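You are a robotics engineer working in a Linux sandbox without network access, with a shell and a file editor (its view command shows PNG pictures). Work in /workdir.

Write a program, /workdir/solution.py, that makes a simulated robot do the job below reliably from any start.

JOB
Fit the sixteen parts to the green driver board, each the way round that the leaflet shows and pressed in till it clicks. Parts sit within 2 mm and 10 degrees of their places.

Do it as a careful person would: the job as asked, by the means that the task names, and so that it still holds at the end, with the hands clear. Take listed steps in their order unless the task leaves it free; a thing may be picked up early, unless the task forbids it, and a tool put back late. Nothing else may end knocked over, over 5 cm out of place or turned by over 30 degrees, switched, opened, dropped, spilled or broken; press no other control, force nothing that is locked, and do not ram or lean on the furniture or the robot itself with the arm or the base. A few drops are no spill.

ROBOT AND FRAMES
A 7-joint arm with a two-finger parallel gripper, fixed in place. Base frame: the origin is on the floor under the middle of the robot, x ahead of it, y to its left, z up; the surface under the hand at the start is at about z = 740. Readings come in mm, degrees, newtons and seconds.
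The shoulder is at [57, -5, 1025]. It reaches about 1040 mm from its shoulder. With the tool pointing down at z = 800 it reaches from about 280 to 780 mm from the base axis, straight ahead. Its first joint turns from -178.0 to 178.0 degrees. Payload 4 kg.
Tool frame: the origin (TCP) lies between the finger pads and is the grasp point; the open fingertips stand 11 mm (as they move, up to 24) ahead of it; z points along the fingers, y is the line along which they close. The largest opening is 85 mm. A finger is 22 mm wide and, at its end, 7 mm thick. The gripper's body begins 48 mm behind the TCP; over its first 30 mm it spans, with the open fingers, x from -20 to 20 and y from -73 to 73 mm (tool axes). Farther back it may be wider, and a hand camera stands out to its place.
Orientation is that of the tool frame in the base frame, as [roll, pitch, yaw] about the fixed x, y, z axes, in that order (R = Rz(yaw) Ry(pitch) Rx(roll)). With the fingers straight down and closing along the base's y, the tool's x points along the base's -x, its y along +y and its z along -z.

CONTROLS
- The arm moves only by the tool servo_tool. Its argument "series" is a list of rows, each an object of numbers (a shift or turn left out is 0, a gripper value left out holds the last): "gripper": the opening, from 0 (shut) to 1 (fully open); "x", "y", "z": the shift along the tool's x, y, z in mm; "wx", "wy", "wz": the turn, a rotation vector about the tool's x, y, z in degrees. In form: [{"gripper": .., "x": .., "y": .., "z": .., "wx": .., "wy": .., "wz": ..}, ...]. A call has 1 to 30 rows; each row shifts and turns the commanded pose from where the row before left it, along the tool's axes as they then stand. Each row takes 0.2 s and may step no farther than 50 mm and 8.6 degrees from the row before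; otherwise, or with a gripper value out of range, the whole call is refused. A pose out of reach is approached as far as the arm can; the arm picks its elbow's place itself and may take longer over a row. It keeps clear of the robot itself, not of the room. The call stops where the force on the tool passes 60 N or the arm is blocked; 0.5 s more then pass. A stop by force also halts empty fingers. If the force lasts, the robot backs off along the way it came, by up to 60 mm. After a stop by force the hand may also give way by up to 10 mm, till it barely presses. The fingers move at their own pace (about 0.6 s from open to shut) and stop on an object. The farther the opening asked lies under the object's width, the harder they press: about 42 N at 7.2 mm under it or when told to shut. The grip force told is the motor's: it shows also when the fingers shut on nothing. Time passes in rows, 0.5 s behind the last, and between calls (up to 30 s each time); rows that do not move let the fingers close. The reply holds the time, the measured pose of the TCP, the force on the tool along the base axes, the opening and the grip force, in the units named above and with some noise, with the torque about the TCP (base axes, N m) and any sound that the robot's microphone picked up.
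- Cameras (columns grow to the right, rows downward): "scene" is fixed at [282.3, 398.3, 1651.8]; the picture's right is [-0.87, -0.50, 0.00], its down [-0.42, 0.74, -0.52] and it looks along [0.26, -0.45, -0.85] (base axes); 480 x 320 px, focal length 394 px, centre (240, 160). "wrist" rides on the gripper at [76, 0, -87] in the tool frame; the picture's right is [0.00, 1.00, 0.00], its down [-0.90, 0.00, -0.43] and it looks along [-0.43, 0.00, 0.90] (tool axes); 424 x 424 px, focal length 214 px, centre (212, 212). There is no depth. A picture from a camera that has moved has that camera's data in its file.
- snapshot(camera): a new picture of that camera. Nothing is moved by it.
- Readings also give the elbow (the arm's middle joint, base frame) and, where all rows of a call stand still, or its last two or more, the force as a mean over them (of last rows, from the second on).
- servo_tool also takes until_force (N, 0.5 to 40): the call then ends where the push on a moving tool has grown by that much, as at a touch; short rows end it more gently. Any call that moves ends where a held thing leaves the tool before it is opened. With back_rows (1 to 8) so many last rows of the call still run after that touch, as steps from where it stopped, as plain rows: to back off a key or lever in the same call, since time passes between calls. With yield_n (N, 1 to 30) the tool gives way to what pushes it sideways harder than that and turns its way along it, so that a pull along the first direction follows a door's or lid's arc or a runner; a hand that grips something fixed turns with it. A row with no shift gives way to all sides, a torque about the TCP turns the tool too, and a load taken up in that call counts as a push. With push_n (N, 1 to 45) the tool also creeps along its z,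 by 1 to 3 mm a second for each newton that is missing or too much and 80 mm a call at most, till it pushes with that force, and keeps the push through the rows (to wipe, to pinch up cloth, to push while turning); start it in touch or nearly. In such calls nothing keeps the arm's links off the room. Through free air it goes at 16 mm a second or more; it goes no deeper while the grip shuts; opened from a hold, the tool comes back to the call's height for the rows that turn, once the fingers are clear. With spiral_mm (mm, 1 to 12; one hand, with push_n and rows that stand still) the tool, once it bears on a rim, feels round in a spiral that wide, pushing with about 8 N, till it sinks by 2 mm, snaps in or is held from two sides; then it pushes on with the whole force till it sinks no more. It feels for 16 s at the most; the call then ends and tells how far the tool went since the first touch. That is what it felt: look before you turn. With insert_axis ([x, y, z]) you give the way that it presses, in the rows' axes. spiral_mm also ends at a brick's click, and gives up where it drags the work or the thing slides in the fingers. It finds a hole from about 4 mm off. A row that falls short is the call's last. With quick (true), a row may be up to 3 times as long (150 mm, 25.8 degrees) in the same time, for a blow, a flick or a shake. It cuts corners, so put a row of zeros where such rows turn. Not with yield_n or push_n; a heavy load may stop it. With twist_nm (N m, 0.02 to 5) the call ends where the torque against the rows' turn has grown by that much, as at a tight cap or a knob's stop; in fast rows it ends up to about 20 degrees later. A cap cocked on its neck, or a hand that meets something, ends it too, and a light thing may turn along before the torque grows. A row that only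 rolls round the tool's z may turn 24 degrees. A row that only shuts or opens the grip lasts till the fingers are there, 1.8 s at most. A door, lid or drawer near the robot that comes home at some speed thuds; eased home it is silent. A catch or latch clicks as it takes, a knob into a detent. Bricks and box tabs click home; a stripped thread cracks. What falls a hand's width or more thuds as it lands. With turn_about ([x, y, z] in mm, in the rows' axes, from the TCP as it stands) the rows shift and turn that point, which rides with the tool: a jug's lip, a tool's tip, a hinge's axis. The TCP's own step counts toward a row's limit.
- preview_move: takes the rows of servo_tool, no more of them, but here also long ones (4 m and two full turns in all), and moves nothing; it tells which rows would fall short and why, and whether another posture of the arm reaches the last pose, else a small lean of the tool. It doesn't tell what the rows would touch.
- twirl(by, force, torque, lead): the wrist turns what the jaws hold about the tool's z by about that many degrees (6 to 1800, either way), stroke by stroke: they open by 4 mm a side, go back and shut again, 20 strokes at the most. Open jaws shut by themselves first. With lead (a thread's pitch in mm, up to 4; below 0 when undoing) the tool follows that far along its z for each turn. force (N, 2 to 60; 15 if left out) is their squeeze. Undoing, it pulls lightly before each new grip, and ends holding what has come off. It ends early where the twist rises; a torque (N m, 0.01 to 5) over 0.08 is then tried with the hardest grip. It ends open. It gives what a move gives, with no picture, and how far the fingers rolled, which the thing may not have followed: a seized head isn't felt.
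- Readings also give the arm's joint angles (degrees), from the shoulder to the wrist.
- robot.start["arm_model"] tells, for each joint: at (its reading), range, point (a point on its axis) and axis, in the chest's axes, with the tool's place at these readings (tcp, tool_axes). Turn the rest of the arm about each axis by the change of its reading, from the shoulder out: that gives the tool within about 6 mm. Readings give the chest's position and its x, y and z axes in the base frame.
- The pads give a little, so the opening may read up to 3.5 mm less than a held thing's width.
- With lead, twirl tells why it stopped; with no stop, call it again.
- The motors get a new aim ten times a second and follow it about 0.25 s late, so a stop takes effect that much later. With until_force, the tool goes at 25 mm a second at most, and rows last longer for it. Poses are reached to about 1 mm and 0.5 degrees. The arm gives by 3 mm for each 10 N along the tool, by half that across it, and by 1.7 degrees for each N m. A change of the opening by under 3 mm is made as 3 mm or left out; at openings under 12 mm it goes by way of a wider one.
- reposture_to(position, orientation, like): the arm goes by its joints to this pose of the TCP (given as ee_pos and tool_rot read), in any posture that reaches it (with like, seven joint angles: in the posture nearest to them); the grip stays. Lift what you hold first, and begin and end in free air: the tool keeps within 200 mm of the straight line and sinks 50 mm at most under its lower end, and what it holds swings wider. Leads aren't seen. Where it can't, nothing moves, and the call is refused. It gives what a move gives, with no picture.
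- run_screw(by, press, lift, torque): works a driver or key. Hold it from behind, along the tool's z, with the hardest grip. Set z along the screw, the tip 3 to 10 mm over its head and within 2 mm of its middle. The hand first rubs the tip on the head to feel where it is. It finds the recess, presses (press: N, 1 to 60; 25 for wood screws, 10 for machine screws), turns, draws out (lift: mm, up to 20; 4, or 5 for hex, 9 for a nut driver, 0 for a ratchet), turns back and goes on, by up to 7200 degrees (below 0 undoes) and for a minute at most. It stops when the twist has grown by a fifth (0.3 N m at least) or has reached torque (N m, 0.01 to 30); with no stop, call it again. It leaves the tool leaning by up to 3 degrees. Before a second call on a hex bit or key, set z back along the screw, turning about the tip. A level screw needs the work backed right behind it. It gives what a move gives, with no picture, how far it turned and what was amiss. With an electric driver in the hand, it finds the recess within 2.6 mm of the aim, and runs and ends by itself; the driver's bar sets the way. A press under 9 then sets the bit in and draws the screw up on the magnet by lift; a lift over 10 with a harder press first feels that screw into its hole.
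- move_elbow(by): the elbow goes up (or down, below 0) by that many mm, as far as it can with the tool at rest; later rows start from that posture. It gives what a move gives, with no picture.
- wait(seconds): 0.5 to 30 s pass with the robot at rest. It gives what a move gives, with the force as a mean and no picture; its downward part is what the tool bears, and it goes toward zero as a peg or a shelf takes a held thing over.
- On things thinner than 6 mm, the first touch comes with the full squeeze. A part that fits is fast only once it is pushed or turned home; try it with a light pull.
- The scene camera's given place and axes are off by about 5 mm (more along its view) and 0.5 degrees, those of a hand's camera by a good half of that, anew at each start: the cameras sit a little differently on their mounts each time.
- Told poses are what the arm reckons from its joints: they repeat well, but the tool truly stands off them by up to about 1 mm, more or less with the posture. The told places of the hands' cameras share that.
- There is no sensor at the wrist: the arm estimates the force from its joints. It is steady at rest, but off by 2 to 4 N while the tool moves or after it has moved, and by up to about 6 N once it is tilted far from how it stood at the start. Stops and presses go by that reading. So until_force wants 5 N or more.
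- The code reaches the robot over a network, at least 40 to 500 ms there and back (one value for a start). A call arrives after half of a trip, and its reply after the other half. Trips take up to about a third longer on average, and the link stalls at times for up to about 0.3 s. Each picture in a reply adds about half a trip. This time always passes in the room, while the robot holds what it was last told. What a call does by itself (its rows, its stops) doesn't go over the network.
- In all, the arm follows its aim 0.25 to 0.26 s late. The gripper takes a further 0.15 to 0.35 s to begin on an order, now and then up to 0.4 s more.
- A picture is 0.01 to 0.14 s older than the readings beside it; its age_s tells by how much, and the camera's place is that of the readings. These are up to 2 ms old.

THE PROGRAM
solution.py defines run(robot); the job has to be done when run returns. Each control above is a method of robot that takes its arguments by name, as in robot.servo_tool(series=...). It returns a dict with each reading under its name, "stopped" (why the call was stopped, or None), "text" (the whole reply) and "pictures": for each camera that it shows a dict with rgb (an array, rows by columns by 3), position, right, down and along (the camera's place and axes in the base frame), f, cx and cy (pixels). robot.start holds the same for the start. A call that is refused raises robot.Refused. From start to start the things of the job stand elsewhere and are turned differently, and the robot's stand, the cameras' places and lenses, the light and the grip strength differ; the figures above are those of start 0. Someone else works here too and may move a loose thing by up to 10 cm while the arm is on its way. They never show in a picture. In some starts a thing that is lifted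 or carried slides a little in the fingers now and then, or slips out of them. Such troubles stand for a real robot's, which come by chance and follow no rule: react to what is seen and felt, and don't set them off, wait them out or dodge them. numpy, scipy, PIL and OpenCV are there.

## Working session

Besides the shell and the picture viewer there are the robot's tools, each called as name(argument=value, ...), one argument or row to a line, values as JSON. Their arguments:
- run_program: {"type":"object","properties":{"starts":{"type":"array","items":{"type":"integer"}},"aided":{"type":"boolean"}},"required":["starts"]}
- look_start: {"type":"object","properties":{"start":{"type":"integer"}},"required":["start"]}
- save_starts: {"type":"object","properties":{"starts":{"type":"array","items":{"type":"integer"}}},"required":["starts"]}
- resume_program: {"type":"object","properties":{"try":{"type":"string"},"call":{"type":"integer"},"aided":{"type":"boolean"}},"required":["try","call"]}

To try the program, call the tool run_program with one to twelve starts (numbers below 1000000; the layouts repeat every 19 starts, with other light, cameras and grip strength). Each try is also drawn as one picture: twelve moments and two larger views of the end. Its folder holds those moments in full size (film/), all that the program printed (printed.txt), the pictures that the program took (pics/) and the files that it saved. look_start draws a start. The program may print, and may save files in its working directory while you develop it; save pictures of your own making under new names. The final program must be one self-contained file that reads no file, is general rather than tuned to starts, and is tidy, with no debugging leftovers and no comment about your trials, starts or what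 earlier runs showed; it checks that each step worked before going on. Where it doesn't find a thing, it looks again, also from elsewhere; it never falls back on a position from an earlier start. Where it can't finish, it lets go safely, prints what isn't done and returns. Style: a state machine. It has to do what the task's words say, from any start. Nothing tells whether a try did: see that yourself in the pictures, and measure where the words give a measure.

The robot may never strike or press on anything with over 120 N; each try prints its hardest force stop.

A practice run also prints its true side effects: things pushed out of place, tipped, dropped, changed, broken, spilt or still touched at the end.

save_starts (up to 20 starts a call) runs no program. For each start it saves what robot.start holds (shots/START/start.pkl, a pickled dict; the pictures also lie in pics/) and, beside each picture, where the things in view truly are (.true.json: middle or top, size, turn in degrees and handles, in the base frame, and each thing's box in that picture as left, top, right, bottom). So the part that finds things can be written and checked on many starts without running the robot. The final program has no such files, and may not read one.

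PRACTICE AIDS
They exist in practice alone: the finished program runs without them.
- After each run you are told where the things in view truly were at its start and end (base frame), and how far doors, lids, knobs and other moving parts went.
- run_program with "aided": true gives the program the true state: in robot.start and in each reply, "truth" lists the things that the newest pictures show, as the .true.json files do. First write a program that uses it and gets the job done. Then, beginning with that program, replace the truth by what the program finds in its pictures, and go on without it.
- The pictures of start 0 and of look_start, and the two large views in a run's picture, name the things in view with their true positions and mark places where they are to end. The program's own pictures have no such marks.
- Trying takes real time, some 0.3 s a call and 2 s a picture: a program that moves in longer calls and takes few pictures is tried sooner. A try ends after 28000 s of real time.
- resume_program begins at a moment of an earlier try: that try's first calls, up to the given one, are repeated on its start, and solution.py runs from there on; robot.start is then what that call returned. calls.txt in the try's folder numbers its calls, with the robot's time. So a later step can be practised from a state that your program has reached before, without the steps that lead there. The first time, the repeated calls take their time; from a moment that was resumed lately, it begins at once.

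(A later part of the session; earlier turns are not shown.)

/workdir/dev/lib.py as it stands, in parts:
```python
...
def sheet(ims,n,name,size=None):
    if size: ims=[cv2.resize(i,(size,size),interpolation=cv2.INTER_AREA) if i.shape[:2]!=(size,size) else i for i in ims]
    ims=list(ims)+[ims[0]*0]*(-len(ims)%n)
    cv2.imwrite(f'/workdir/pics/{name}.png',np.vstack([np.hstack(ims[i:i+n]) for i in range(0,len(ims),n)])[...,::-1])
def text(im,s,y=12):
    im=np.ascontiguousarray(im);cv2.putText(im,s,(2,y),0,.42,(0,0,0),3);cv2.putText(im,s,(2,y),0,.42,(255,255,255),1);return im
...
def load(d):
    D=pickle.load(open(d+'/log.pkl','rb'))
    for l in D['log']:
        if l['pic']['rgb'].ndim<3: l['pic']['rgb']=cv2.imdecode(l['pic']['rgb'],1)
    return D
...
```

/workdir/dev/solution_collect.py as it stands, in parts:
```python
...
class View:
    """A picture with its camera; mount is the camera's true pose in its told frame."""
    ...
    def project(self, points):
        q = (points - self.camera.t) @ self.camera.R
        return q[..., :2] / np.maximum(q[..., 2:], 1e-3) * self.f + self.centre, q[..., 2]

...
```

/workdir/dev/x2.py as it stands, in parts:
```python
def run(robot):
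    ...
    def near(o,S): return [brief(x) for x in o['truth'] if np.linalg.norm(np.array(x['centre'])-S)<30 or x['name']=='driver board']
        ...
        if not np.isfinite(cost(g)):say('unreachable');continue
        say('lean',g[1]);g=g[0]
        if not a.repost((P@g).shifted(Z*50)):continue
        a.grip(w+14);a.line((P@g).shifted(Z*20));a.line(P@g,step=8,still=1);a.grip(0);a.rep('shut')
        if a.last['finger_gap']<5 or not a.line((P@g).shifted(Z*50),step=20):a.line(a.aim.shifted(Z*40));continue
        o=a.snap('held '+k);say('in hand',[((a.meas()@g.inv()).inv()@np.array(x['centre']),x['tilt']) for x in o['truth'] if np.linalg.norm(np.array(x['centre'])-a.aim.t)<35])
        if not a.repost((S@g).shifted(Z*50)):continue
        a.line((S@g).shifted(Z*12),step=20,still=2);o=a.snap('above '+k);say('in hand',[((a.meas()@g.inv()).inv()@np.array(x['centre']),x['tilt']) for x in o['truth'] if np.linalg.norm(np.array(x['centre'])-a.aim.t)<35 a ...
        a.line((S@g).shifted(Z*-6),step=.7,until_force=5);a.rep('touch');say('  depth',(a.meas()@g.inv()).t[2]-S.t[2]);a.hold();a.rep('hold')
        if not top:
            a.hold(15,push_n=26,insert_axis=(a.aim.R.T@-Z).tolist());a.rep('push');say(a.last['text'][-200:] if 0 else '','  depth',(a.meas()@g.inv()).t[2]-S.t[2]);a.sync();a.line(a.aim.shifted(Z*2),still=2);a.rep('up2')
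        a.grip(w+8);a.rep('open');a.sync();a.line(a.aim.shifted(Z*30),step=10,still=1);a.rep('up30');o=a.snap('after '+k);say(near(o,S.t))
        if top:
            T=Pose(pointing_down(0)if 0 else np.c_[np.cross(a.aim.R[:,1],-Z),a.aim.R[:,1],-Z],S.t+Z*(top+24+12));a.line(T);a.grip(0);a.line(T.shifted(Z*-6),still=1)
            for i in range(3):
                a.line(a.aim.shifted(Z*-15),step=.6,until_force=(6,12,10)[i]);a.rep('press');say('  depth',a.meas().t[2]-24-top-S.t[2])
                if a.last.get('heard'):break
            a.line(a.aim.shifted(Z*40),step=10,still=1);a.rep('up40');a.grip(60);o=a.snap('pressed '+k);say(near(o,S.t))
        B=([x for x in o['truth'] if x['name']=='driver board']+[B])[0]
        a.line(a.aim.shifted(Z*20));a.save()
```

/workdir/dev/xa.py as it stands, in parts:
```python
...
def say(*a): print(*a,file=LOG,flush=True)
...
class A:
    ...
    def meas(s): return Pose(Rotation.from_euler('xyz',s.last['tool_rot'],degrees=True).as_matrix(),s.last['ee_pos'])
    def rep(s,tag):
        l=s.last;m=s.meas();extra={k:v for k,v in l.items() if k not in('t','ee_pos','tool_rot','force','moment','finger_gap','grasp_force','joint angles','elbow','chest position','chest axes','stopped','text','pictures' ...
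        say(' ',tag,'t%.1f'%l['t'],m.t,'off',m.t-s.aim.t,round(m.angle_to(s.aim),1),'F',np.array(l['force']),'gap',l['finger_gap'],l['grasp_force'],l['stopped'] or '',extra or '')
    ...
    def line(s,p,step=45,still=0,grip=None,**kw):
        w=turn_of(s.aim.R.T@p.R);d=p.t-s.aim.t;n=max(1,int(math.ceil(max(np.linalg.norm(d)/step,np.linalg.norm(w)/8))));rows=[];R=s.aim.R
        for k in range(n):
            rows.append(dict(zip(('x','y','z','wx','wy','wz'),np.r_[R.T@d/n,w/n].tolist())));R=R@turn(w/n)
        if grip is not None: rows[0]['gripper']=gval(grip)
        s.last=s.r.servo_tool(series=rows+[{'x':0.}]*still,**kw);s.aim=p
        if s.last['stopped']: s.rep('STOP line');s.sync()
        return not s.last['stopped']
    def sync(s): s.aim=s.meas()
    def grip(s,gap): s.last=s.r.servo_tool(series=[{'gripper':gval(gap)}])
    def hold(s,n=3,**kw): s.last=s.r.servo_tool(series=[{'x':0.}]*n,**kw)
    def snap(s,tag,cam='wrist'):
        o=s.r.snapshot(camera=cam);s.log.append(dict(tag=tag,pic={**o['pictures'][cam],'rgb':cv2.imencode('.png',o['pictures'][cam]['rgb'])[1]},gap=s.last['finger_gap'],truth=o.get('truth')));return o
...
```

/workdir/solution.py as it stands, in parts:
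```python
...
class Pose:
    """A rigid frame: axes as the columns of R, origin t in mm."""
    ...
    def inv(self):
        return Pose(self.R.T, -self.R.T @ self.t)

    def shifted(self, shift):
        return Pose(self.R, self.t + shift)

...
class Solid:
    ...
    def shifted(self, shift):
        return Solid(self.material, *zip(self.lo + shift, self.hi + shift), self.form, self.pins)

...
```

```bash
cd /workdir && for s in 0 1; do echo == $s; grep -v -E "^(lean|  (shut|hold|up40|up30))" runs/012_start$s/x.txt | sed -E -e "s/\('driver bo', \[[^]]*\], //; s/([0-9]\.[0-9])[0-9]+/\1/g; s/\.0([], )])/\1/g; s/ t[0-9.]+ \[[^]]*\]//; s/ +/ /g; s/array//; s/gap.*(the|push)/\1/" | cut -c1-170; done
```

```text
== 0
ctrl ('controlle', [762, -160, 756], -137, 0, [749, 763]) -> [ 434.6 -174.8 766. ]
in hand [(([-1.2, 0.1, 7.7]), 0)]
in hand [(([-1.3, -0.6, 8. ]), 0)]
 STOP line off [-1.1 0.5 6.6] 0.2 F [-0.2 -0.5 2.1] the tool got"}
 touch off [0. 0. 0.] 0 F [-0.2 -0.5 2.1] the tool got"}
 depth 0.6
 open off [ 0.8 -0.6 -0.7] 0.2 F [ 1. -1.1 1. ] gap 25.4 0.1 
[59, 0, [749, 773]), ('controlle', [433, -177, 780], 59, 19, [766, 794])]
 STOP line off [-0.1 -0.6 7.6] 0.2 F [-1.8 -2.4 0.5] the tool got"}
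 press off [0. 0. 0.] 0 F [-1.8 -2.4 0.5] the tool got"}
 depth -1.3
 STOP line off [ 0.5 0.1 13.2] 0 F [ 1.5 -0.8 -0.2] the tool got"}
 press off [0. 0. 0.] 0 F [ 1.5 -0.8 -0.2] the tool got"}
 depth -3.1
 STOP line off [-0.5 0.4 14.6] 0 F [0.2 0. 0.8] the tool got"}
 press off [0. 0. 0.] 0 F [0.2 0. 0.8] the tool got"}
 depth -3.5
[59, 0, [749, 773]), ('controlle', [435, -176, 777], 59, 4, [769, 784])]
chip ('pulse tim', [693, 250, 760], -136, 0, [755, 765]) -> [ 463.4 -126.8 766. ]
in hand [(([-0.2, -0. , 5.8]), 2)]
in hand [(([0.3, 0.3, 6. ]), 0)]
 STOP line off [-1.3 0.1 8.6] 0.2 F [-0.1 -0.3 1.3] the tool got"}
 touch off [0. 0. 0.] 0 F [-0.1 -0.3 1.3] the tool got"}
 depth 2.6
 open off [ 1.1 -0.2 -0.6] 0.4 F [-1.2 -1.8 -1. ] gap 21.8 0.1 
[59, 0, [749, 773]), ('pulse tim', [464, -126, 779], 59, 8, [771, 787])]
 STOP line off [-0. 0.1 11.7] 0.3 F [-0.3 -0.1 1.3] the tool got"}
 press off [0. 0. 0.] 0 F [-0.3 -0.1 1.3] the tool got"}
 depth 2.7
 STOP line off [-0.2 -0.4 14.6] 0 F [-0.7 -1.8 0.9] the tool got"}
 press off [0. 0. 0.] 0 F [-0.7 -1.8 0.9] the tool got"}
 depth 2.2
 STOP line off [ 0.1 -0.4 13.6] 0.2 F [-1. 0.4 2. ] the tool got"}
 press off [0. 0. 0.] 0 F [-1. 0.4 2. ] the tool got"}
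 depth 0.8
[59, 0, [749, 773]), ('pulse tim', [464, -126, 779], 59, 20, [768, 790])]
power ('power mod', [694, -102, 759], -63, 0, [749, 769]) -> [493.3 -77.1 766. ]
in hand [(([-0.2, 0.2, 9.7]), 0)]
in hand [(([-0.9, 0. , 9.8]), 0)]
 STOP line off [ 0.3 -0. 12. ] 0.3 F [ 0.3 -0.4 1.1] the tool got"}
 touch off [0. 0. 0.] 0 F [ 0.3 -0.4 1.1] the tool got"}
 depth 5.9
 open off [0. 0. 0.1] 0.5 F [ 0.3 -1.7 0.9] gap 27.7 0 
[59, 0, [749, 773]), ('power mod', [495, -75, 782], 59, 15, [767, 797])]
 STOP line off [-0.5 0.5 13. ] 0.3 F [ 0.7 -1.5 1.5] the tool got"}
 press off [0. 0. 0.] 0 F [ 0.7 -1.5 1.5] the tool got"}
 depth 4.0
 STOP line off [-0.4 0.3 14.8] 0 F [ 2.6 -2. 2. ] the tool got"}
 press off [0. 0. 0.] 0 F [ 2.6 -2. 2. ] the tool got"}
 depth 3.7
 STOP line off [ 0.8 0. 15.5] 0 F [ 0.5 -0.3 3. ] the tool got"}
 press off [0. 0. 0.] 0 F [ 0.5 -0.3 3. ] the tool got"}
 depth 4.2
[59, 0, [749, 773]), ('power mod', [494, -77, 780], 59, 6, [768, 793])]
drv ('motor dri', [742, 79, 759], 28, 0, [749, 770]) -> [ 476.7 -209.4 766. ]
in hand [(([-0.2, -0.1, 11.3]), 1)]
in hand [(([ 0.4, 0.1, 11. ]), 1)]
 STOP line off [-0.1 -0.3 8.4] 0.2 F [-1.6 -1.8 0.6] the tool got"}
 touch off [0. 0. 0.] 0 F [-1.6 -1.8 0.6] the tool got"}
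 depth 2.4
 open off [0.1 0. 0. ] 0.1 F [-1.2 -2. 0. ] gap 23 0 
[59, 0, [749, 773]), ('motor dri', [477, -210, 778], 59, 0, [768, 789])]
 STOP line off [-0.9 0.2 10.2] 0.4 F [-1.4 -0.7 1.2] the tool got"}
 press off [0. 0. 0.] 0 F [-1.4 -0.7 1.2] the tool got"}
 depth 1.2
 STOP line off [ 0.4 0.2 13.4] 0.3 F [-3.7 0.1 4.1] the tool got"}
 press off [0. 0. 0.] 0 F [-3.7 0.1 4.1] the tool got"}
 depth -0.3
 STOP line off [ 0.2 -0.2 15.2] 0 F [-2.9 -1.5 2.8] the tool got"}
 press off [0. 0. 0.] 0 F [-2.9 -1.5 2.8] the tool got"}
 depth -0.2
[59, 0, [749, 773]), ('motor dri', [477, -210, 778], 59, 0, [768, 789])]
drv ('motor dri', [623, 54, 759], 152, 0, [749, 770]) -> [ 498.3 -175.2 766. ]
in hand [(([ 0.2, 0. , 11.8]), 3)]
in hand [(([ 0.1, -0.1, 12.4]), 3)]
 STOP line off [-0. -0.4 10.2] 0.2 F [-0.3 -0.9 0.9] the tool got"}
 touch off [0. 0. 0.] 0 F [-0.3 -0.9 0.9] the tool got"}
 depth 4.2
 open off [ 0.1 -0.1 0.1] 0 F [ 0. -0.7 0.8] gap 23 0.1 
[59, 0, [749, 773]), ('motor dri', [497, -176, 778], 59, 0, [768, 789])]
 STOP line off [ 0.3 0.7 11.2] 0.1 F [-0.6 -1.7 2. ] the tool got"}
 press off [0. 0. 0.] 0 F [-0.6 -1.7 2. ] the tool got"}
 depth 2.2
 STOP line off [ 0.3 -0.2 15. ] 0 F [ 0.7 -0.6 1.6] the tool got"}
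 press off [0. 0. 0.] 0 F [ 0.7 -0.6 1.6] the tool got"}
 depth 2.2
 STOP line off [-0.3 0. 15. ] 0 F [ 0.6 -1.6 2.7] the tool got"}
 press off [0. 0. 0.] 0 F [ 0.6 -1.6 2.7] the tool got"}
 depth 2.2
[59, 0, [749, 773]), ('motor dri', [497, -176, 778], 59, 0, [768, 789])]
plug ('terminal ', [610, 298, 759], 2, 0, [749, 769]) -> [ 515.4 -232.1 766. ]
in hand [(([ 0.1, -1.1, 10.3]), 2)]
in hand [(([-0.3, -1.3, 11. ]), 2)]
 STOP line off [ 0.4 -0.2 11.1] 0 F [ 0.5 -2.5 1. ] the tool got"}
 touch off [0. 0. 0.] 0 F [ 0.5 -2.5 1. ] the tool got"}
 depth 5.1
 push off [-0.3 -0.3 -5.7] 0.3 F [-7.9 1.4 26.9] gap 16 41.6 {'heard': 'snap'}
 depth -0.5
 up2 off [ 0.1 0. -2. ] 0.1 F [-4.4 1.2 21.6] gap 16 41.7 
 open off [ 0.1 0. -1.7] 0.1 F [ 1.1 -2.4 1.2] gap 22.6 0 
[59, 0, [749, 773]), ('terminal ', [516, -233, 776], 58, 1, [766, 787])]
plug ('terminal ', [610, 331, 750], -118, 0, [740, 760]) -> [ 536.1 -197.8 766. ]
in hand [(([-0.3, -0.9, 9.8]), 0)]
in hand [(([ 0.2, -1.2, 10.2]), 0)]
 STOP line off [-0.1 0.3 12.3] 0.2 F [ 0.9 -0.1 2.1] the tool got"}
 touch off [0. 0. 0.] 0 F [ 0.9 -0.1 2.1] the tool got"}
 depth 6.3
 push off [-0.4 -0.6 -6.1] 0.3 F [-10.7 2.5 25.8] gap 16 42 {'heard': 'snap'}
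 depth 0.2
 up2 off [ 0. 0. -1.9] 0.1 F [-9.6 1.2 24.3] gap 16 42.2 
 open off [ 0.2 0. -2.7] 0.2 F [ 1.9 -1.9 1.4] gap 22.6 0.1 
[59, 0, [749, 773]), ('terminal ', [537, -199, 776], 59, 0, [766, 786])]
relay ('relay', [798, -55, 765], -114, 0, [749, 781]) -> [572.1 -67.8 766. ]
in hand [(([-0.4, 0.2, 16.3]), 1)]
in hand [(([-0.9, 0.2, 16.3]), 0)]
 STOP line off [-0.2 0.3 11.8] 0.2 F [ 1.4 -2. 2.2] the tool got"}
 touch off [0. 0. 0.] 0 F [ 1.4 -2. 2.2] the tool got"}
 depth 5.7
 push off [ 0. -0.1 -5.4] 0.3 F [-6.5 -1.2 26.8] gap 12.9 42 {'heard': 'snap'}
 depth 0.3
 up2 off [ 0.1 0.1 -2. ] 0.2 F [-6.8 0.2 23.9] gap 12.9 41.5 
 open off [ 0. 0. -2.] 0.1 F [-0.6 -2.6 0.1] gap 20.7 0.1 
[59, 0, [749, 773]), ('relay', [572, -68, 783], 59, 0, [767, 799])]
relay ('relay', [794, -369, 765], 150, 0, [749, 781]) -> [603. -86.4 766. ]
in hand [(([-0.4, 0.3, 16.4]), 1)]
 STOP repost off [ 154.6 -197.6 -24.9] 70.7 F [ 0. -0.5 0.9] the measured one 
== 1
ctrl ('controlle', [756, 77, 756], 86, 0, [749, 763]) -> [556.7 58.6 766. ]
in hand [(([-1. , -0.2, 6.9]), 0)]
in hand [(([-1.4, 0.2, 7.1]), 0)]
 STOP line off [ 0.9 -0.3 12.1] 0.1 F [2.6 1.3 1. ] the tool got"}
 touch off [0. 0. 0.] 0 F [2.6 1.3 1. ] the tool got"}
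 depth 6.1
 open off [-0.8 0.1 0. ] 0 F [1.5 0.5 0.1] gap 25.6 0.1 
[100, 0, [749, 773]), ('controlle', [558, 55, 779], 100, 15, [766, 792])]
 STOP line off [ 0.4 0.2 13.6] 0.2 F [ 0.9 -0.8 1.5] the tool got"}
 press off [0. 0. 0.] 0 F [ 0.9 -0.8 1.5] the tool got"}
 depth 4.6
 STOP line off [-0.2 -0.1 14.4] 0 F [ 1.1 -0.3 0.5] the tool got"}
 press off [0. 0. 0.] 0 F [ 1.1 -0.3 0.5] the tool got"}
 depth 4.0
 STOP line off [-0.3 -0.3 14.8] 0.1 F [ 0.7 -1. 0.7] the tool got"}
 press off [0. 0. 0.] 0 F [ 0.7 -1. 0.7] the tool got"}
 depth 3.8
[100, 0, [749, 773]), ('controlle', [558, 57, 778], 100, 1, [771, 785])]
chip ('pulse tim', [798, 392, 754], 56, 0, [749, 759]) -> [547. 113.7 766. ]
unreachable
power ('power mod', [714, -23, 765], 88, 0, [755, 775]) -> [536.9 170.9 766. ]
in hand [(([-0.9, -0.6, 10.3]), 0)]
in hand [(([-0.6, -0.1, 9.8]), 0)]
 STOP line off [-0.1 0.1 12.1] 0.1 F [1. 0.7 0.6] the tool got"}
 touch off [0. 0. 0.] 0 F [1. 0.7 0.6] the tool got"}
 depth 6.0
 open off [0. 0. 0.] 0 F [0.6 0.4 0.4] gap 27.9 0.1 
[100, 0, [749, 773]), ('power mod', [537, 170, 782], 100, 0, [772, 792])]
 STOP line off [-0.1 -0.2 15.3] 0.1 F [-0.7 -1.5 1.3] the tool got"}
 press off [0. 0. 0.] 0 F [-0.7 -1.5 1.3] the tool got"}
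 depth 6.2
 STOP line off [ 0.4 -0.1 14.9] 0.1 F [-0.9 -1.1 0.9] the tool got"}
 press off [0. 0. 0.] 0 F [-0.9 -1.1 0.9] the tool got"}
 depth 6.2
 STOP line off [-0.1 -0.1 15. ] 0 F [-0.4 -0.7 0.7] the tool got"}
 press off [0. 0. 0.] 0 F [-0.4 -0.7 0.7] the tool got"}
 depth 6.2
[100, 0, [749, 773]), ('power mod', [537, 170, 782], 100, 1, [771, 792])]
drv ('motor dri', [802, 225, 759], -34, 0, [749, 770]) -> [611.3 60.1 766. ]
in hand [(([-0.2, -0.1, 11.2]), 2)]
in hand [(([-0.2, -0.1, 11.9]), 2)]
 STOP line off [ 0.2 -1.4 8.4] 0.2 F [ 1.9 -2.1 1.4] the tool got"}
 touch off [0. 0. 0.] 0 F [ 1.9 -2.1 1.4] the tool got"}
 depth 2.4
 open off [-0.5 1.5 -0.1] 0.1 F [ 0. -0.9 -0.6] gap 23.5 0.2 
[100, 0, [749, 773]), ('motor dri', [612, 59, 778], 100, 0, [768, 789])]
 STOP line off [ 0.1 -0.5 11.5] 0.3 F [-0.1 0.7 2.3] the tool got"}
 press off [0. 0. 0.] 0 F [-0.1 0.7 2.3] the tool got"}
 depth 2.5
 STOP line off [ 0.1 0. 15. ] 0 F [-0.3 1. 2.4] the tool got"}
 press off [0. 0. 0.] 0 F [-0.3 1. 2.4] the tool got"}
 depth 2.5
 STOP line off [ 0. 0. 15.] 0 F [0. 1.1 2.5] the tool got"}
 press off [0. 0. 0.] 0 F [0. 1.1 2.5] the tool got"}
 depth 2.5
[100, 0, [749, 773]), ('motor dri', [612, 59, 778], 100, 0, [768, 789])]
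drv ('motor dri', [686, 510, 759], -18, 0, [749, 770]) -> [604.4 99.5 766. ]
in hand [(([-0.3, -0.3, 12.2]), 1)]
in hand [(([ 0.1, -0.6, 10.3]), 1)]
 STOP line off [ 0.8 -0.6 10.6] 0.1 F [ 1.6 -0.5 -0.1] the tool got"}
 touch off [0. 0. 0.] 0 F [ 1.6 -0.5 -0.1] the tool got"}
 depth 4.5
 open off [-0.2 0.5 0. ] 0.4 F [ 1.4 -0.4 -0.2] gap 23.5 0.1 
[100, 0, [749, 773]), ('motor dri', [605, 98, 778], 100, 0, [768, 789])]
 STOP line off [ 0.2 0.5 11.5] 0.3 F [-0.1 -0.2 1.8] the tool got"}
 press off [0. 0. 0.] 0 F [-0.1 -0.2 1.8] the tool got"}
 depth 2.5
 STOP line off [ 0.1 0. 15. ] 0 F [ 0.4 -0.3 2. ] the tool got"}
 press off [0. 0. 0.] 0 F [ 0.4 -0.3 2. ] the tool got"}
 depth 2.5
 STOP line off [ 0.1 0. 15. ] 0 F [0.4 0.4 1.4] the tool got"}
 press off [0. 0. 0.] 0 F [0.4 0.4 1.4] the tool got"}
 depth 2.5
[100, 0, [749, 773]), ('motor dri', [605, 98, 778], 100, 0, [768, 789])]
plug ('terminal ', [572, 328, 765], 38, 0, [755, 775]) -> [654.6 67.7 766. ]
in hand [(([ 0.7, -1.1, 9.8]), 0)]
in hand [(([ 0. , -1.8, 9.8]), 0)]
 STOP line off [ 0.6 -0.3 11.6] 0.2 F [0.6 0.1 1.7] the tool got"}
 touch off [0. 0. 0.] 0 F [0.6 0.1 1.7] the tool got"}
 depth 5.6
 push off [ 0.1 0. -5.9] 0.4 F [-7.1 -2.8 26.6] gap 16 37.5 {'heard': 'snap'}
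 depth -0.2
 up2 off [ 0. -0.1 -1.9] 0.1 F [-6.3 -3. 24.3] gap 16 37.8 
 open off [ 0. -0.1 -1.7] 0.1 F [ 0.7 -1.1 0.8] gap 22.9 0.1 
[100, 0, [749, 773]), ('terminal ', [657, 68, 776], 100, 1, [766, 786])]
plug ('terminal ', [627, 363, 765], -122, 0, [755, 775]) -> [647.7 107.1 766. ]
in hand [(([-0.6, -1.2, 11.1]), 0)]
in hand [(([-0.1, -0.4, 10.6]), 0)]
 STOP line off [ 1.1 0.3 11. ] 0.2 F [ 0.9 -1. 2.5] the tool got"}
 touch off [0. 0. 0.] 0 F [ 0.9 -1. 2.5] the tool got"}
 depth 5.0
 push off [ 0. -0.8 -6.1] 0.4 F [-6.2 -2.3 26.5] gap 16 37.8 {'heard': 'snap'}
 depth -1.0
 up2 off [-0.1 0.1 -1.9] 0.2 F [-5. -2.7 23.1] gap 16 37.9 
 open off [ 0.1 0.5 -2.4] 0.2 F [ 0.2 -0.6 -0.5] gap 22.9 0.1 
[100, 0, [749, 773]), ('terminal ', [649, 107, 776], 100, 1, [766, 786])]
relay ('relay', [748, 149, 765], 105, 0, [749, 781]) -> [589.7 228.9 766. ]
in hand [(([-0. , -0.4, 17.3]), 0)]
in hand [(([ 0. , -0.2, 16.6]), 0)]
 STOP line off [-0.4 0.1 12.3] 0.2 F [0. 1.1 2.2] the tool got"}
 touch off [0. 0. 0.] 0 F [0. 1.1 2.2] the tool got"}
 depth 6.3
 push off [ 0.4 -0.6 -6.3] 0.1 F [-7.7 -3. 26. ] gap 12.8 37.7 {'heard': 'snap'}
 depth 0.0
 up2 off [ 0.1 0. -2. ] 0 F [-6.4 -2.2 22.5] gap 12.8 37.8 
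 open off [ 0. 0. -1.9] 0.1 F [0.8 1.8 1.8] gap 20.8 0.1 
[100, 0, [749, 773]), ('relay', [590, 228, 783], 100, 0, [767, 799])]
relay ('relay', [530, -143, 765], 129, 0, [749, 781]) -> [625.1 235.1 766. ]
in hand [(([-0.4, 0.6, 15.8]), 0)]
in hand [(([-0.4, 0.4, 16.4]), 0)]
 STOP line off [-0.1 0.3 11.9] 0.2 F [ 1. -1. 0.2] the tool got"}
 touch off [0. 0. 0.] 0 F [ 1. -1. 0.2] the tool got"}
 depth 5.9
 push off [ 0.3 -0.6 -5.6] 0.1 F [-7.6 -6.3 25.8] gap 12.8 37.7 {'heard': 'snap'}
 depth 0.3
 up2 off [ 0. 0. -2.] 0 F [-6.7 -5.3 22.2] gap 12.8 38 
 open off [ 0.2 0.2 -2.2] 0 F [ 0.2 -1.2 0.7] gap 20.8 0.1 
[100, 0, [749, 773]), ('relay', [625, 235, 783], 100, 0, [767, 799])]
```

```bash
cd /workdir && grep -h "STOP" runs/012_start0/x.txt | sed -n '1p;$p' ; for s in 7; do echo == $s; grep -v -E "^(lean|  (hold|up40|up30|press|touch|open|up2|STOP line))" runs/012_start$s/x.txt | sed -E -e "s/\('driver bo', \[[^]]*\], //; s/([0-9]\.[0-9])[0-9]+/\1/g; s/\.0([], )])/\1/g; s/ t[0-9.]+ \[[^]]*\]//; s/ +/ /g; s/array//; s/gap.*(the|push)/\1/" | cut -c1-170; done; head -c 1200 runs/012_start0/calls.txt; ls runs/012_start0/pics | head
```

```text
  STOP line t36.7 [ 435.2 -171.4  796.3] off [-1.1  0.5  6.6] 0.2 F [-0.2 -0.5  2.1] gap 18.3 41.8 stopped in row 19: the force on the tool changed by as much as was asked; the commanded pose now lies on the row's line, as far along as the tool got {'stopped in row 19': "the force on the tool changed by as much as was asked; the commanded pose now lies on the row's line, as far along as the tool got"}
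  STOP repost t426.9 [ 762.2 -276.3  831.5] off [ 154.6 -197.6  -24.9] 70.7 F [ 0.  -0.5  0.9] gap 0.0 33.8 the held thing left the tool; the commanded pose is now the measured one 
== 7
ctrl ('controlle', [663, 280, 762], -65, 0, [755, 769]) -> [498.1 95.3 766. ]
 shut off [0.1 0.4 0.2] 0.1 F [-0.8 -0.8 2.1] gap 18.4 38.6 
in hand [(([-0.7, 0.2, 7.8]), 1)]
in hand [(([-0.6, -0.2, 8.1]), 0)]
 depth 5.0
[24, 0, [749, 773]), ('controlle', [496, 95, 780], 24, 16, [766, 793])]
 depth 4.1
 depth 3.8
 depth 3.8
[24, 0, [749, 773]), ('controlle', [496, 95, 779], 24, 14, [766, 792])]
power ('power mod', [743, -79, 759], 3, 0, [749, 769]) -> [602.3 141.6 766. ]
 shut off [ 0.9 -3.1 2.9] 0.3 F [-2. -3. 3.9] gap 20.8 38.3 
in hand [(([-0.1, -0.8, 7.6]), 1)]
in hand [(([-0.3, -0.5, 8.1]), 1)]
 depth 8.0
[24, 0, [749, 773]), ('power mod', [603, 141, 782], 24, 5, [770, 794])]
 depth 6.2
 depth 6.0
 depth 6.0
[24, 0, [749, 773]), ('power mod', [604, 142, 782], 24, 14, [767, 796])]
drv ('motor dri', [782, 207, 759], -126, 0, [749, 770]) -> [512.8 42.7 766. ]
 shut off [ 0. -0. 0.2] 0.2 F [-0.9 -0.3 0.3] gap 15.6 38.5 
in hand [(([-0.1, -0.1, 10.8]), 2)]
in hand [(([ 0.7, -0.8, 11.3]), 2)]
 depth 5.9
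[24, 0, [749, 773]), ('motor dri', [520, 20, 775], 24, 141, [761, 790])]
 depth -9.2
 depth -13.5
 depth -13.5
[24, 0, [749, 773]), ('motor dri', [519, 18, 775], 24, 131, [760, 790])]
drv ('motor dri', [620, 408, 759], -53, 0, [749, 770]) -> [549.3 58.9 766. ]
 shut off [ 2.4 -1.9 2.6] 0.4 F [ 0.9 -1.8 5.4] gap 15.6 39.1 
in hand [(([0.1, 2.1, 8.5]), 3)]
in hand [(([0.5, 1.1, 8.5]), 3)]
 depth 8.2
[24, 0, [749, 773]), ('motor dri', [548, 59, 778], 22, 0, [768, 789])]
 depth 2.8
 depth 2.7
 depth 2.7
[24, 0, [749, 773]), ('motor dri', [548, 59, 778], 23, 0, [768, 789])]
plug ('terminal ', [570, 328, 765], -123, 0, [755, 775]) -> [530.7 2.5 766. ]
 shut off [ 0.3 -0.3 -0.4] 0.2 F [-0.6 0. 2.8] gap 16 38.8 
in hand [(([ 0. , -1.4, 10.6]), 2)]
in hand [(([ 1. , -2.3, 11.6]), 1)]
 depth 4.8
 push off [-0.1 0. -0.3] 0.2 F [-7.3 -0.8 25.6] gap 16 38.7 
 depth 4.5
[24, 0, [749, 773]), ('motor dri', [519, 19, 775], 24, 137, [760, 790]), ('terminal ', [530, 2, 780], 31, 97, [772, 788])]
plug ('terminal ', [473, 300, 750], -107, 0, [740, 760]) -> [567.2 18.7 766. ]
 shut off [-0.1 -0.1 0.1] 0.2 F [-1.8 -1.5 2. ] gap 16 39.5 
in hand [(([ 0.1, -0.8, 9.7]), 0)]
in hand [(([ 0.6, -1.9, 9.2]), 0)]
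 depth 6.9
 push off [ 0. 0. -0.1] 0.1 F [-9.5 -0.6 25.9] gap 16 39.5 
 depth 6.8
[24, 0, [749, 773]), ('terminal ', [539, 23, 772], 180, 90, [766, 779])]
relay ('relay', [761, 1, 765], -69, 0, [749, 781]) -> [671.3 104.5 766. ]
 shut off [-0.4 0.1 -0.3] 0.1 F [-1. -0.7 1.6] gap 12.8 39.1 
in hand [(([ 0. , 0.3, 17. ]), 0)]
in hand [(([ 0.3, -0.5, 16.6]), 0)]
 depth 5.8
 push off [0. 0. 0.1] 0.4 F [-11.5 -3.8 26.2] gap 12.8 39.3 
 depth 5.9
[24, 0, [749, 773]), ('relay', [669, 103, 786], 24, 14, [767, 805])]
relay ('relay', [646, -230, 771], 7, 0, [755, 787]) -> [686. 71.6 766. ]
 shut off [0.2 0. 0. ] 0.2 F [ 1.5 -0.1 0.8] gap 13.2 38.4 
in hand [(([-0.8, -0.9, 16.3]), 1)]
in hand [(([-1.1, -0.6, 15.9]), 1)]
 depth 5.7
 push off [-0.1 0. -0.5] 0.5 F [-10.2 0.5 25.7] gap 12.8 38.5 
 depth 5.2
[24, 0, [749, 773]), ('relay', [686, 71, 783], 24, 0, [767, 799])]
1 10.8 s reposture_to
2 12.9 s servo_tool
3 14.2 s servo_tool
4 16.0 s servo_tool
5 17.5 s servo_tool
6 19.1 s servo_tool
7 19.5 s snapshot
8 29.5 s reposture_to
9 31.2 s servo_tool
10 31.7 s snapshot
11 36.7 s servo_tool
12 38.2 s servo_tool
13 39.8 s servo_tool
14 41.5 s servo_tool
15 42.0 s snapshot
16 43.3 s servo_tool
17 44.9 s servo_tool
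18 46.2 s servo_tool
19 51.4 s servo_tool
20 55.4 s servo_tool
21 58.0 s servo_tool
22 59.9 s servo_tool
23 61.9 s servo_tool
24 62.4 s snapshot
25 63.8 s servo_tool
26 71.0 s reposture_to
27 72.7 s servo_tool
28 73.9 s servo_tool
29 75.7 s servo_tool
30 77.2 s servo_tool
31 78.8 s servo_tool
32 79.3 s snapshot
33 87.0 s reposture_to
34 88.8 s servo_tool
35 89.2 s snapshot
36 94.0 s servo_tool
37 95.5 s servo_tool
38 97.0 s servo_tool
39 98.8 s servo_tool
40 99.2 s snapshot
41 100.6 s servo_tool
42 102.1 s servo_tool
43 103.5 s servo_tool
44 107.2 s servo_tool
45 110.3 s servo_tool
46 113.3 s servo_tool
47 115.3 s servo_tool
48 117.0 s servo_tool
49 117.4 s snapshot
50 118.8 s servo_tool
51 131.4 s reposture_to
52 133.1 s servo_tool
53 134.4 s servo_tool
54 136.2 s servo_tool
55 137.7 s servo_tool
56 139.2 s servo_tool
57 139.7 s snapshot
58 000_scene.json
000_scene.png
000_wrist.json
000_wrist.png
009_wrist.json
009_wrist.png
013_wrist.json
013_wrist.png
019_wrist.json
019_wrist.png
```

```bash
cd /workdir && cat > dev/v1.py <<'EOF'
from lib import *
D=load(sys.argv[1]);ims=[]
for l in D['log']:
    if any(l['tag'].startswith(a) for a in sys.argv[2].split(',')):
        v=View(l['pic'],None);uv,_=v.project(v.tool@np.array([0,0,26.]));x,y=uv.astype(int)
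        ims.append(text(cv2.resize((255*(v.rgb[y-60:y+40,x-50:x+50]/255.)**.75).astype('u1')[::-1,::-1],None,fx=3.2,fy=3.2,interpolation=cv2.INTER_CUBIC),l['tag']))
sheet(ims[:15],5,'a')
EOF
python3 dev/v1.py runs/012_start1 above,held
```

```text
(no output)
```

View /workdir/pics/a.png

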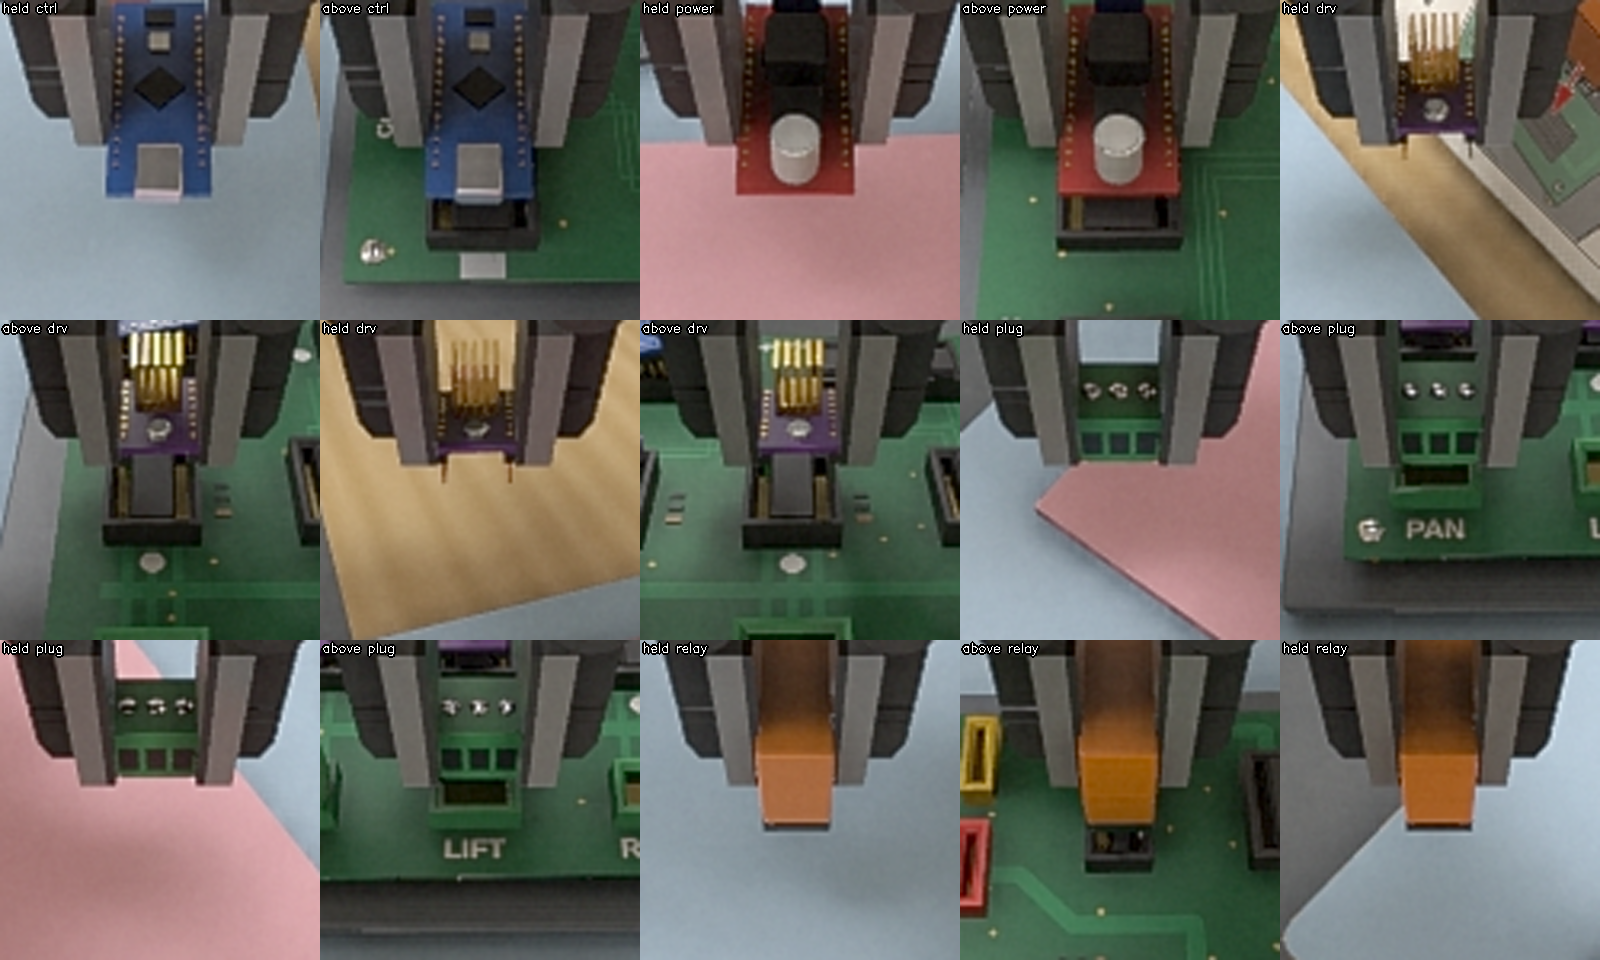

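```bash
cd /workdir
python3 - <<'EOF'
s=open('dev/x2.py').read()
a=s.index("        a.line((S@g).shifted(Z*-6),step=.7")
b=s.index("        B=([x for")
s=s[:a]+'''        a.line((S@g).shifted(Z*8),still=1);t0=a.last['t']
        a.hold(10,push_n=10 if top else 26,spiral_mm=3,insert_axis=(a.aim.R.T@-Z).tolist());a.rep('spiral');say('  depth',(a.meas()@g.inv()).t[2]-S.t[2],'dt',a.last['t']-t0)
        a.sync();a.hold(2);a.rep('after')
        a.grip(w+8);a.sync();a.line(a.aim.shifted(Z*30),step=10,still=1);o=a.snap('after '+k);say(near(o,S.t))
        if top:
            T=Pose(np.c_[np.cross(a.aim.R[:,1],-Z),a.aim.R[:,1],-Z],np.r_[a.aim.t[:2]*0+S.t[:2],S.t[2]+top+24+12]);a.line(T);a.grip(0);a.line(T.shifted(Z*-7),still=1)
            for f in (12,17,22,27,32):
                a.hold(10,push_n=f);say('  press',f,np.array(a.last['force']),'depth',a.meas().t[2]-24-top-S.t[2],a.last.get('heard'),a.last['stopped'])
                if a.last.get('heard'):break
            a.sync();a.line(a.aim.shifted(Z*40),step=10,still=1);a.rep('up40');a.grip(60);o=a.snap('pressed '+k);say(near(o,S.t))
'''+s[b:]
open('dev/x3.py','w').write(s)
EOF
cat src/*.py dev/xa.py dev/x3.py > solution.py
cat > dev/short.sh <<'EOF'
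#!/bin/sh
sed -E -e "s/\('driver bo', \[[^]]*\], //; s/([0-9]\.[0-9])[0-9]+/\1/g; s/\.0([], )])/\1/g; s/ t[0-9.]+ \[[^]]*\]//; s/ +/ /g; s/array//" | cut -c1-${1:-260}
EOF
chmod +x dev/short.sh
```

```text
(no output)
```

run_program(
  starts=[0,7],
  aided=true,
)

```text
start 0: the program ran to its end; ended at 516 s after 200 calls; force stops 0; side effects: none; picture: runs/013_start0/film.png
truly, at the start (base frame, mm): driver board middle [514.0, -128.0, 761.0], turned 59.0 degrees; controller module middle [762.0, -160.0, 756.0], turned -137.0 degrees; pulse timer chip middle [693.0, 250.0, 760.0], turned -136.0 degrees; power module middle [694.0, -102.0, 759.0], turned -63.0 degrees; capacitor middle [550.0, -338.0, 757.0], turned 56.0 degrees; motor driver middle [742.0, 79.0, 759.0], turned 28.0 degrees; terminal plug middle [532.0, 130.0, 757.0], turned 172.0 degrees; motor driver middle [623.0, 54.0, 759.0], turned 152.0 degrees; terminal plug middle [610.0, 298.0, 759.0], turned 2.0 degrees; motor driver middle [590.0, 224.0, 765.0], turned -25.0 degrees; terminal plug middle [610.0, 331.0, 750.0], turned -118.0 degrees; motor driver middle [474.0, 161.0, 750.0], turned 163.0 degrees; terminal plug middle [534.0, 215.0, 759.0], turned 146.0 degrees; relay middle [798.0, -55.0, 765.0], turned -114.0 degrees; red fuse middle [672.0, -397.0, 747.0], turned 96.0 degrees; relay middle [794.0, -369.0, 765.0], turned 150.0 degrees
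truly, at the end (base frame, mm): driver board middle [515.0, -128.0, 761.0], turned 59.0 degrees; controller module middle [435.0, -176.0, 774.0], turned 59.0 degrees; pulse timer chip middle [464.0, -128.0, 772.0], turned 58.0 degrees; power module middle [494.0, -77.0, 777.0], turned 59.0 degrees; capacitor middle [550.0, -338.0, 757.0], turned 56.0 degrees; motor driver middle [478.0, -210.0, 777.0], turned 59.0 degrees; terminal plug middle [532.0, 130.0, 757.0], turned 172.0 degrees; motor driver middle [498.0, -176.0, 777.0], turned 59.0 degrees; terminal plug middle [516.0, -233.0, 776.0], turned 59.0 degrees; motor driver middle [591.0, 224.0, 765.0], turned -25.0 degrees; terminal plug middle [537.0, -199.0, 776.0], turned 60.0 degrees; motor driver middle [474.0, 161.0, 750.0], turned 163.0 degrees; terminal plug middle [534.0, 215.0, 759.0], turned 146.0 degrees; relay middle [572.0, -66.0, 786.0], turned 59.0 degrees; relay middle [602.0, -86.0, 785.0], turned 59.0 degrees; driver project board middle [661.0, -39.0, 751.0], turned -91.0 degrees

start 7: the program ran to its end; ended at 323 s after 160 calls; force stops 0; side effects: none; picture: runs/013_start7/film.png
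truly, at the start (base frame, mm): driver board middle [590.0, 88.0, 761.0], turned 24.0 degrees; controller module middle [663.0, 280.0, 762.0], turned -65.0 degrees; pulse timer chip middle [658.0, 429.0, 750.0], turned -86.0 degrees; power module middle [743.0, -79.0, 759.0], turned 3.0 degrees; capacitor middle [729.0, -276.0, 757.0], turned 180.0 degrees; motor driver middle [782.0, 207.0, 759.0], turned -126.0 degrees; terminal plug middle [783.0, 337.0, 755.0], turned 95.0 degrees; motor driver middle [715.0, 398.0, 763.0], turned -172.0 degrees; terminal plug middle [570.0, 328.0, 765.0], turned -123.0 degrees; motor driver middle [487.0, 364.0, 747.0], turned -120.0 degrees; terminal plug middle [473.0, 300.0, 750.0], turned -107.0 degrees; motor driver middle [620.0, 408.0, 759.0], turned -53.0 degrees; terminal plug middle [524.0, 379.0, 759.0], turned -173.0 degrees; relay middle [761.0, 1.0, 765.0], turned -69.0 degrees; red fuse middle [521.0, -126.0, 751.0], turned -90.0 degrees; relay middle [646.0, -230.0, 771.0], turned 7.0 degrees
truly, at the end (base frame, mm): driver board middle [591.0, 88.0, 761.0], turned 24.0 degrees; controller module middle [497.0, 95.0, 774.0], turned 24.0 degrees; pulse timer chip middle [658.0, 430.0, 750.0], turned -86.0 degrees; power module middle [603.0, 141.0, 777.0], turned 24.0 degrees; capacitor middle [729.0, -276.0, 757.0], turned 180.0 degrees; terminal plug middle [783.0, 337.0, 755.0], turned 95.0 degrees; motor driver middle [715.0, 398.0, 763.0], turned -172.0 degrees; terminal plug middle [530.0, 1.0, 777.0], turned 24.0 degrees; motor driver middle [487.0, 364.0, 747.0], turned -120.0 degrees; terminal plug middle [567.0, 17.0, 776.0], turned 24.0 degrees; motor driver middle [549.0, 58.0, 777.0], turned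 24.0 degrees; terminal plug middle [524.0, 379.0, 759.0], turned -173.0 degrees; relay middle [762.0, 1.0, 765.0], turned -69.0 degrees; red fuse middle [521.0, -126.0, 751.0], turned -90.0 degrees; relay middle [685.0, 70.0, 783.0], turned 24.0 degrees; yellow fuse middle [664.0, -274.0, 751.0], turned -110.0 degrees
```

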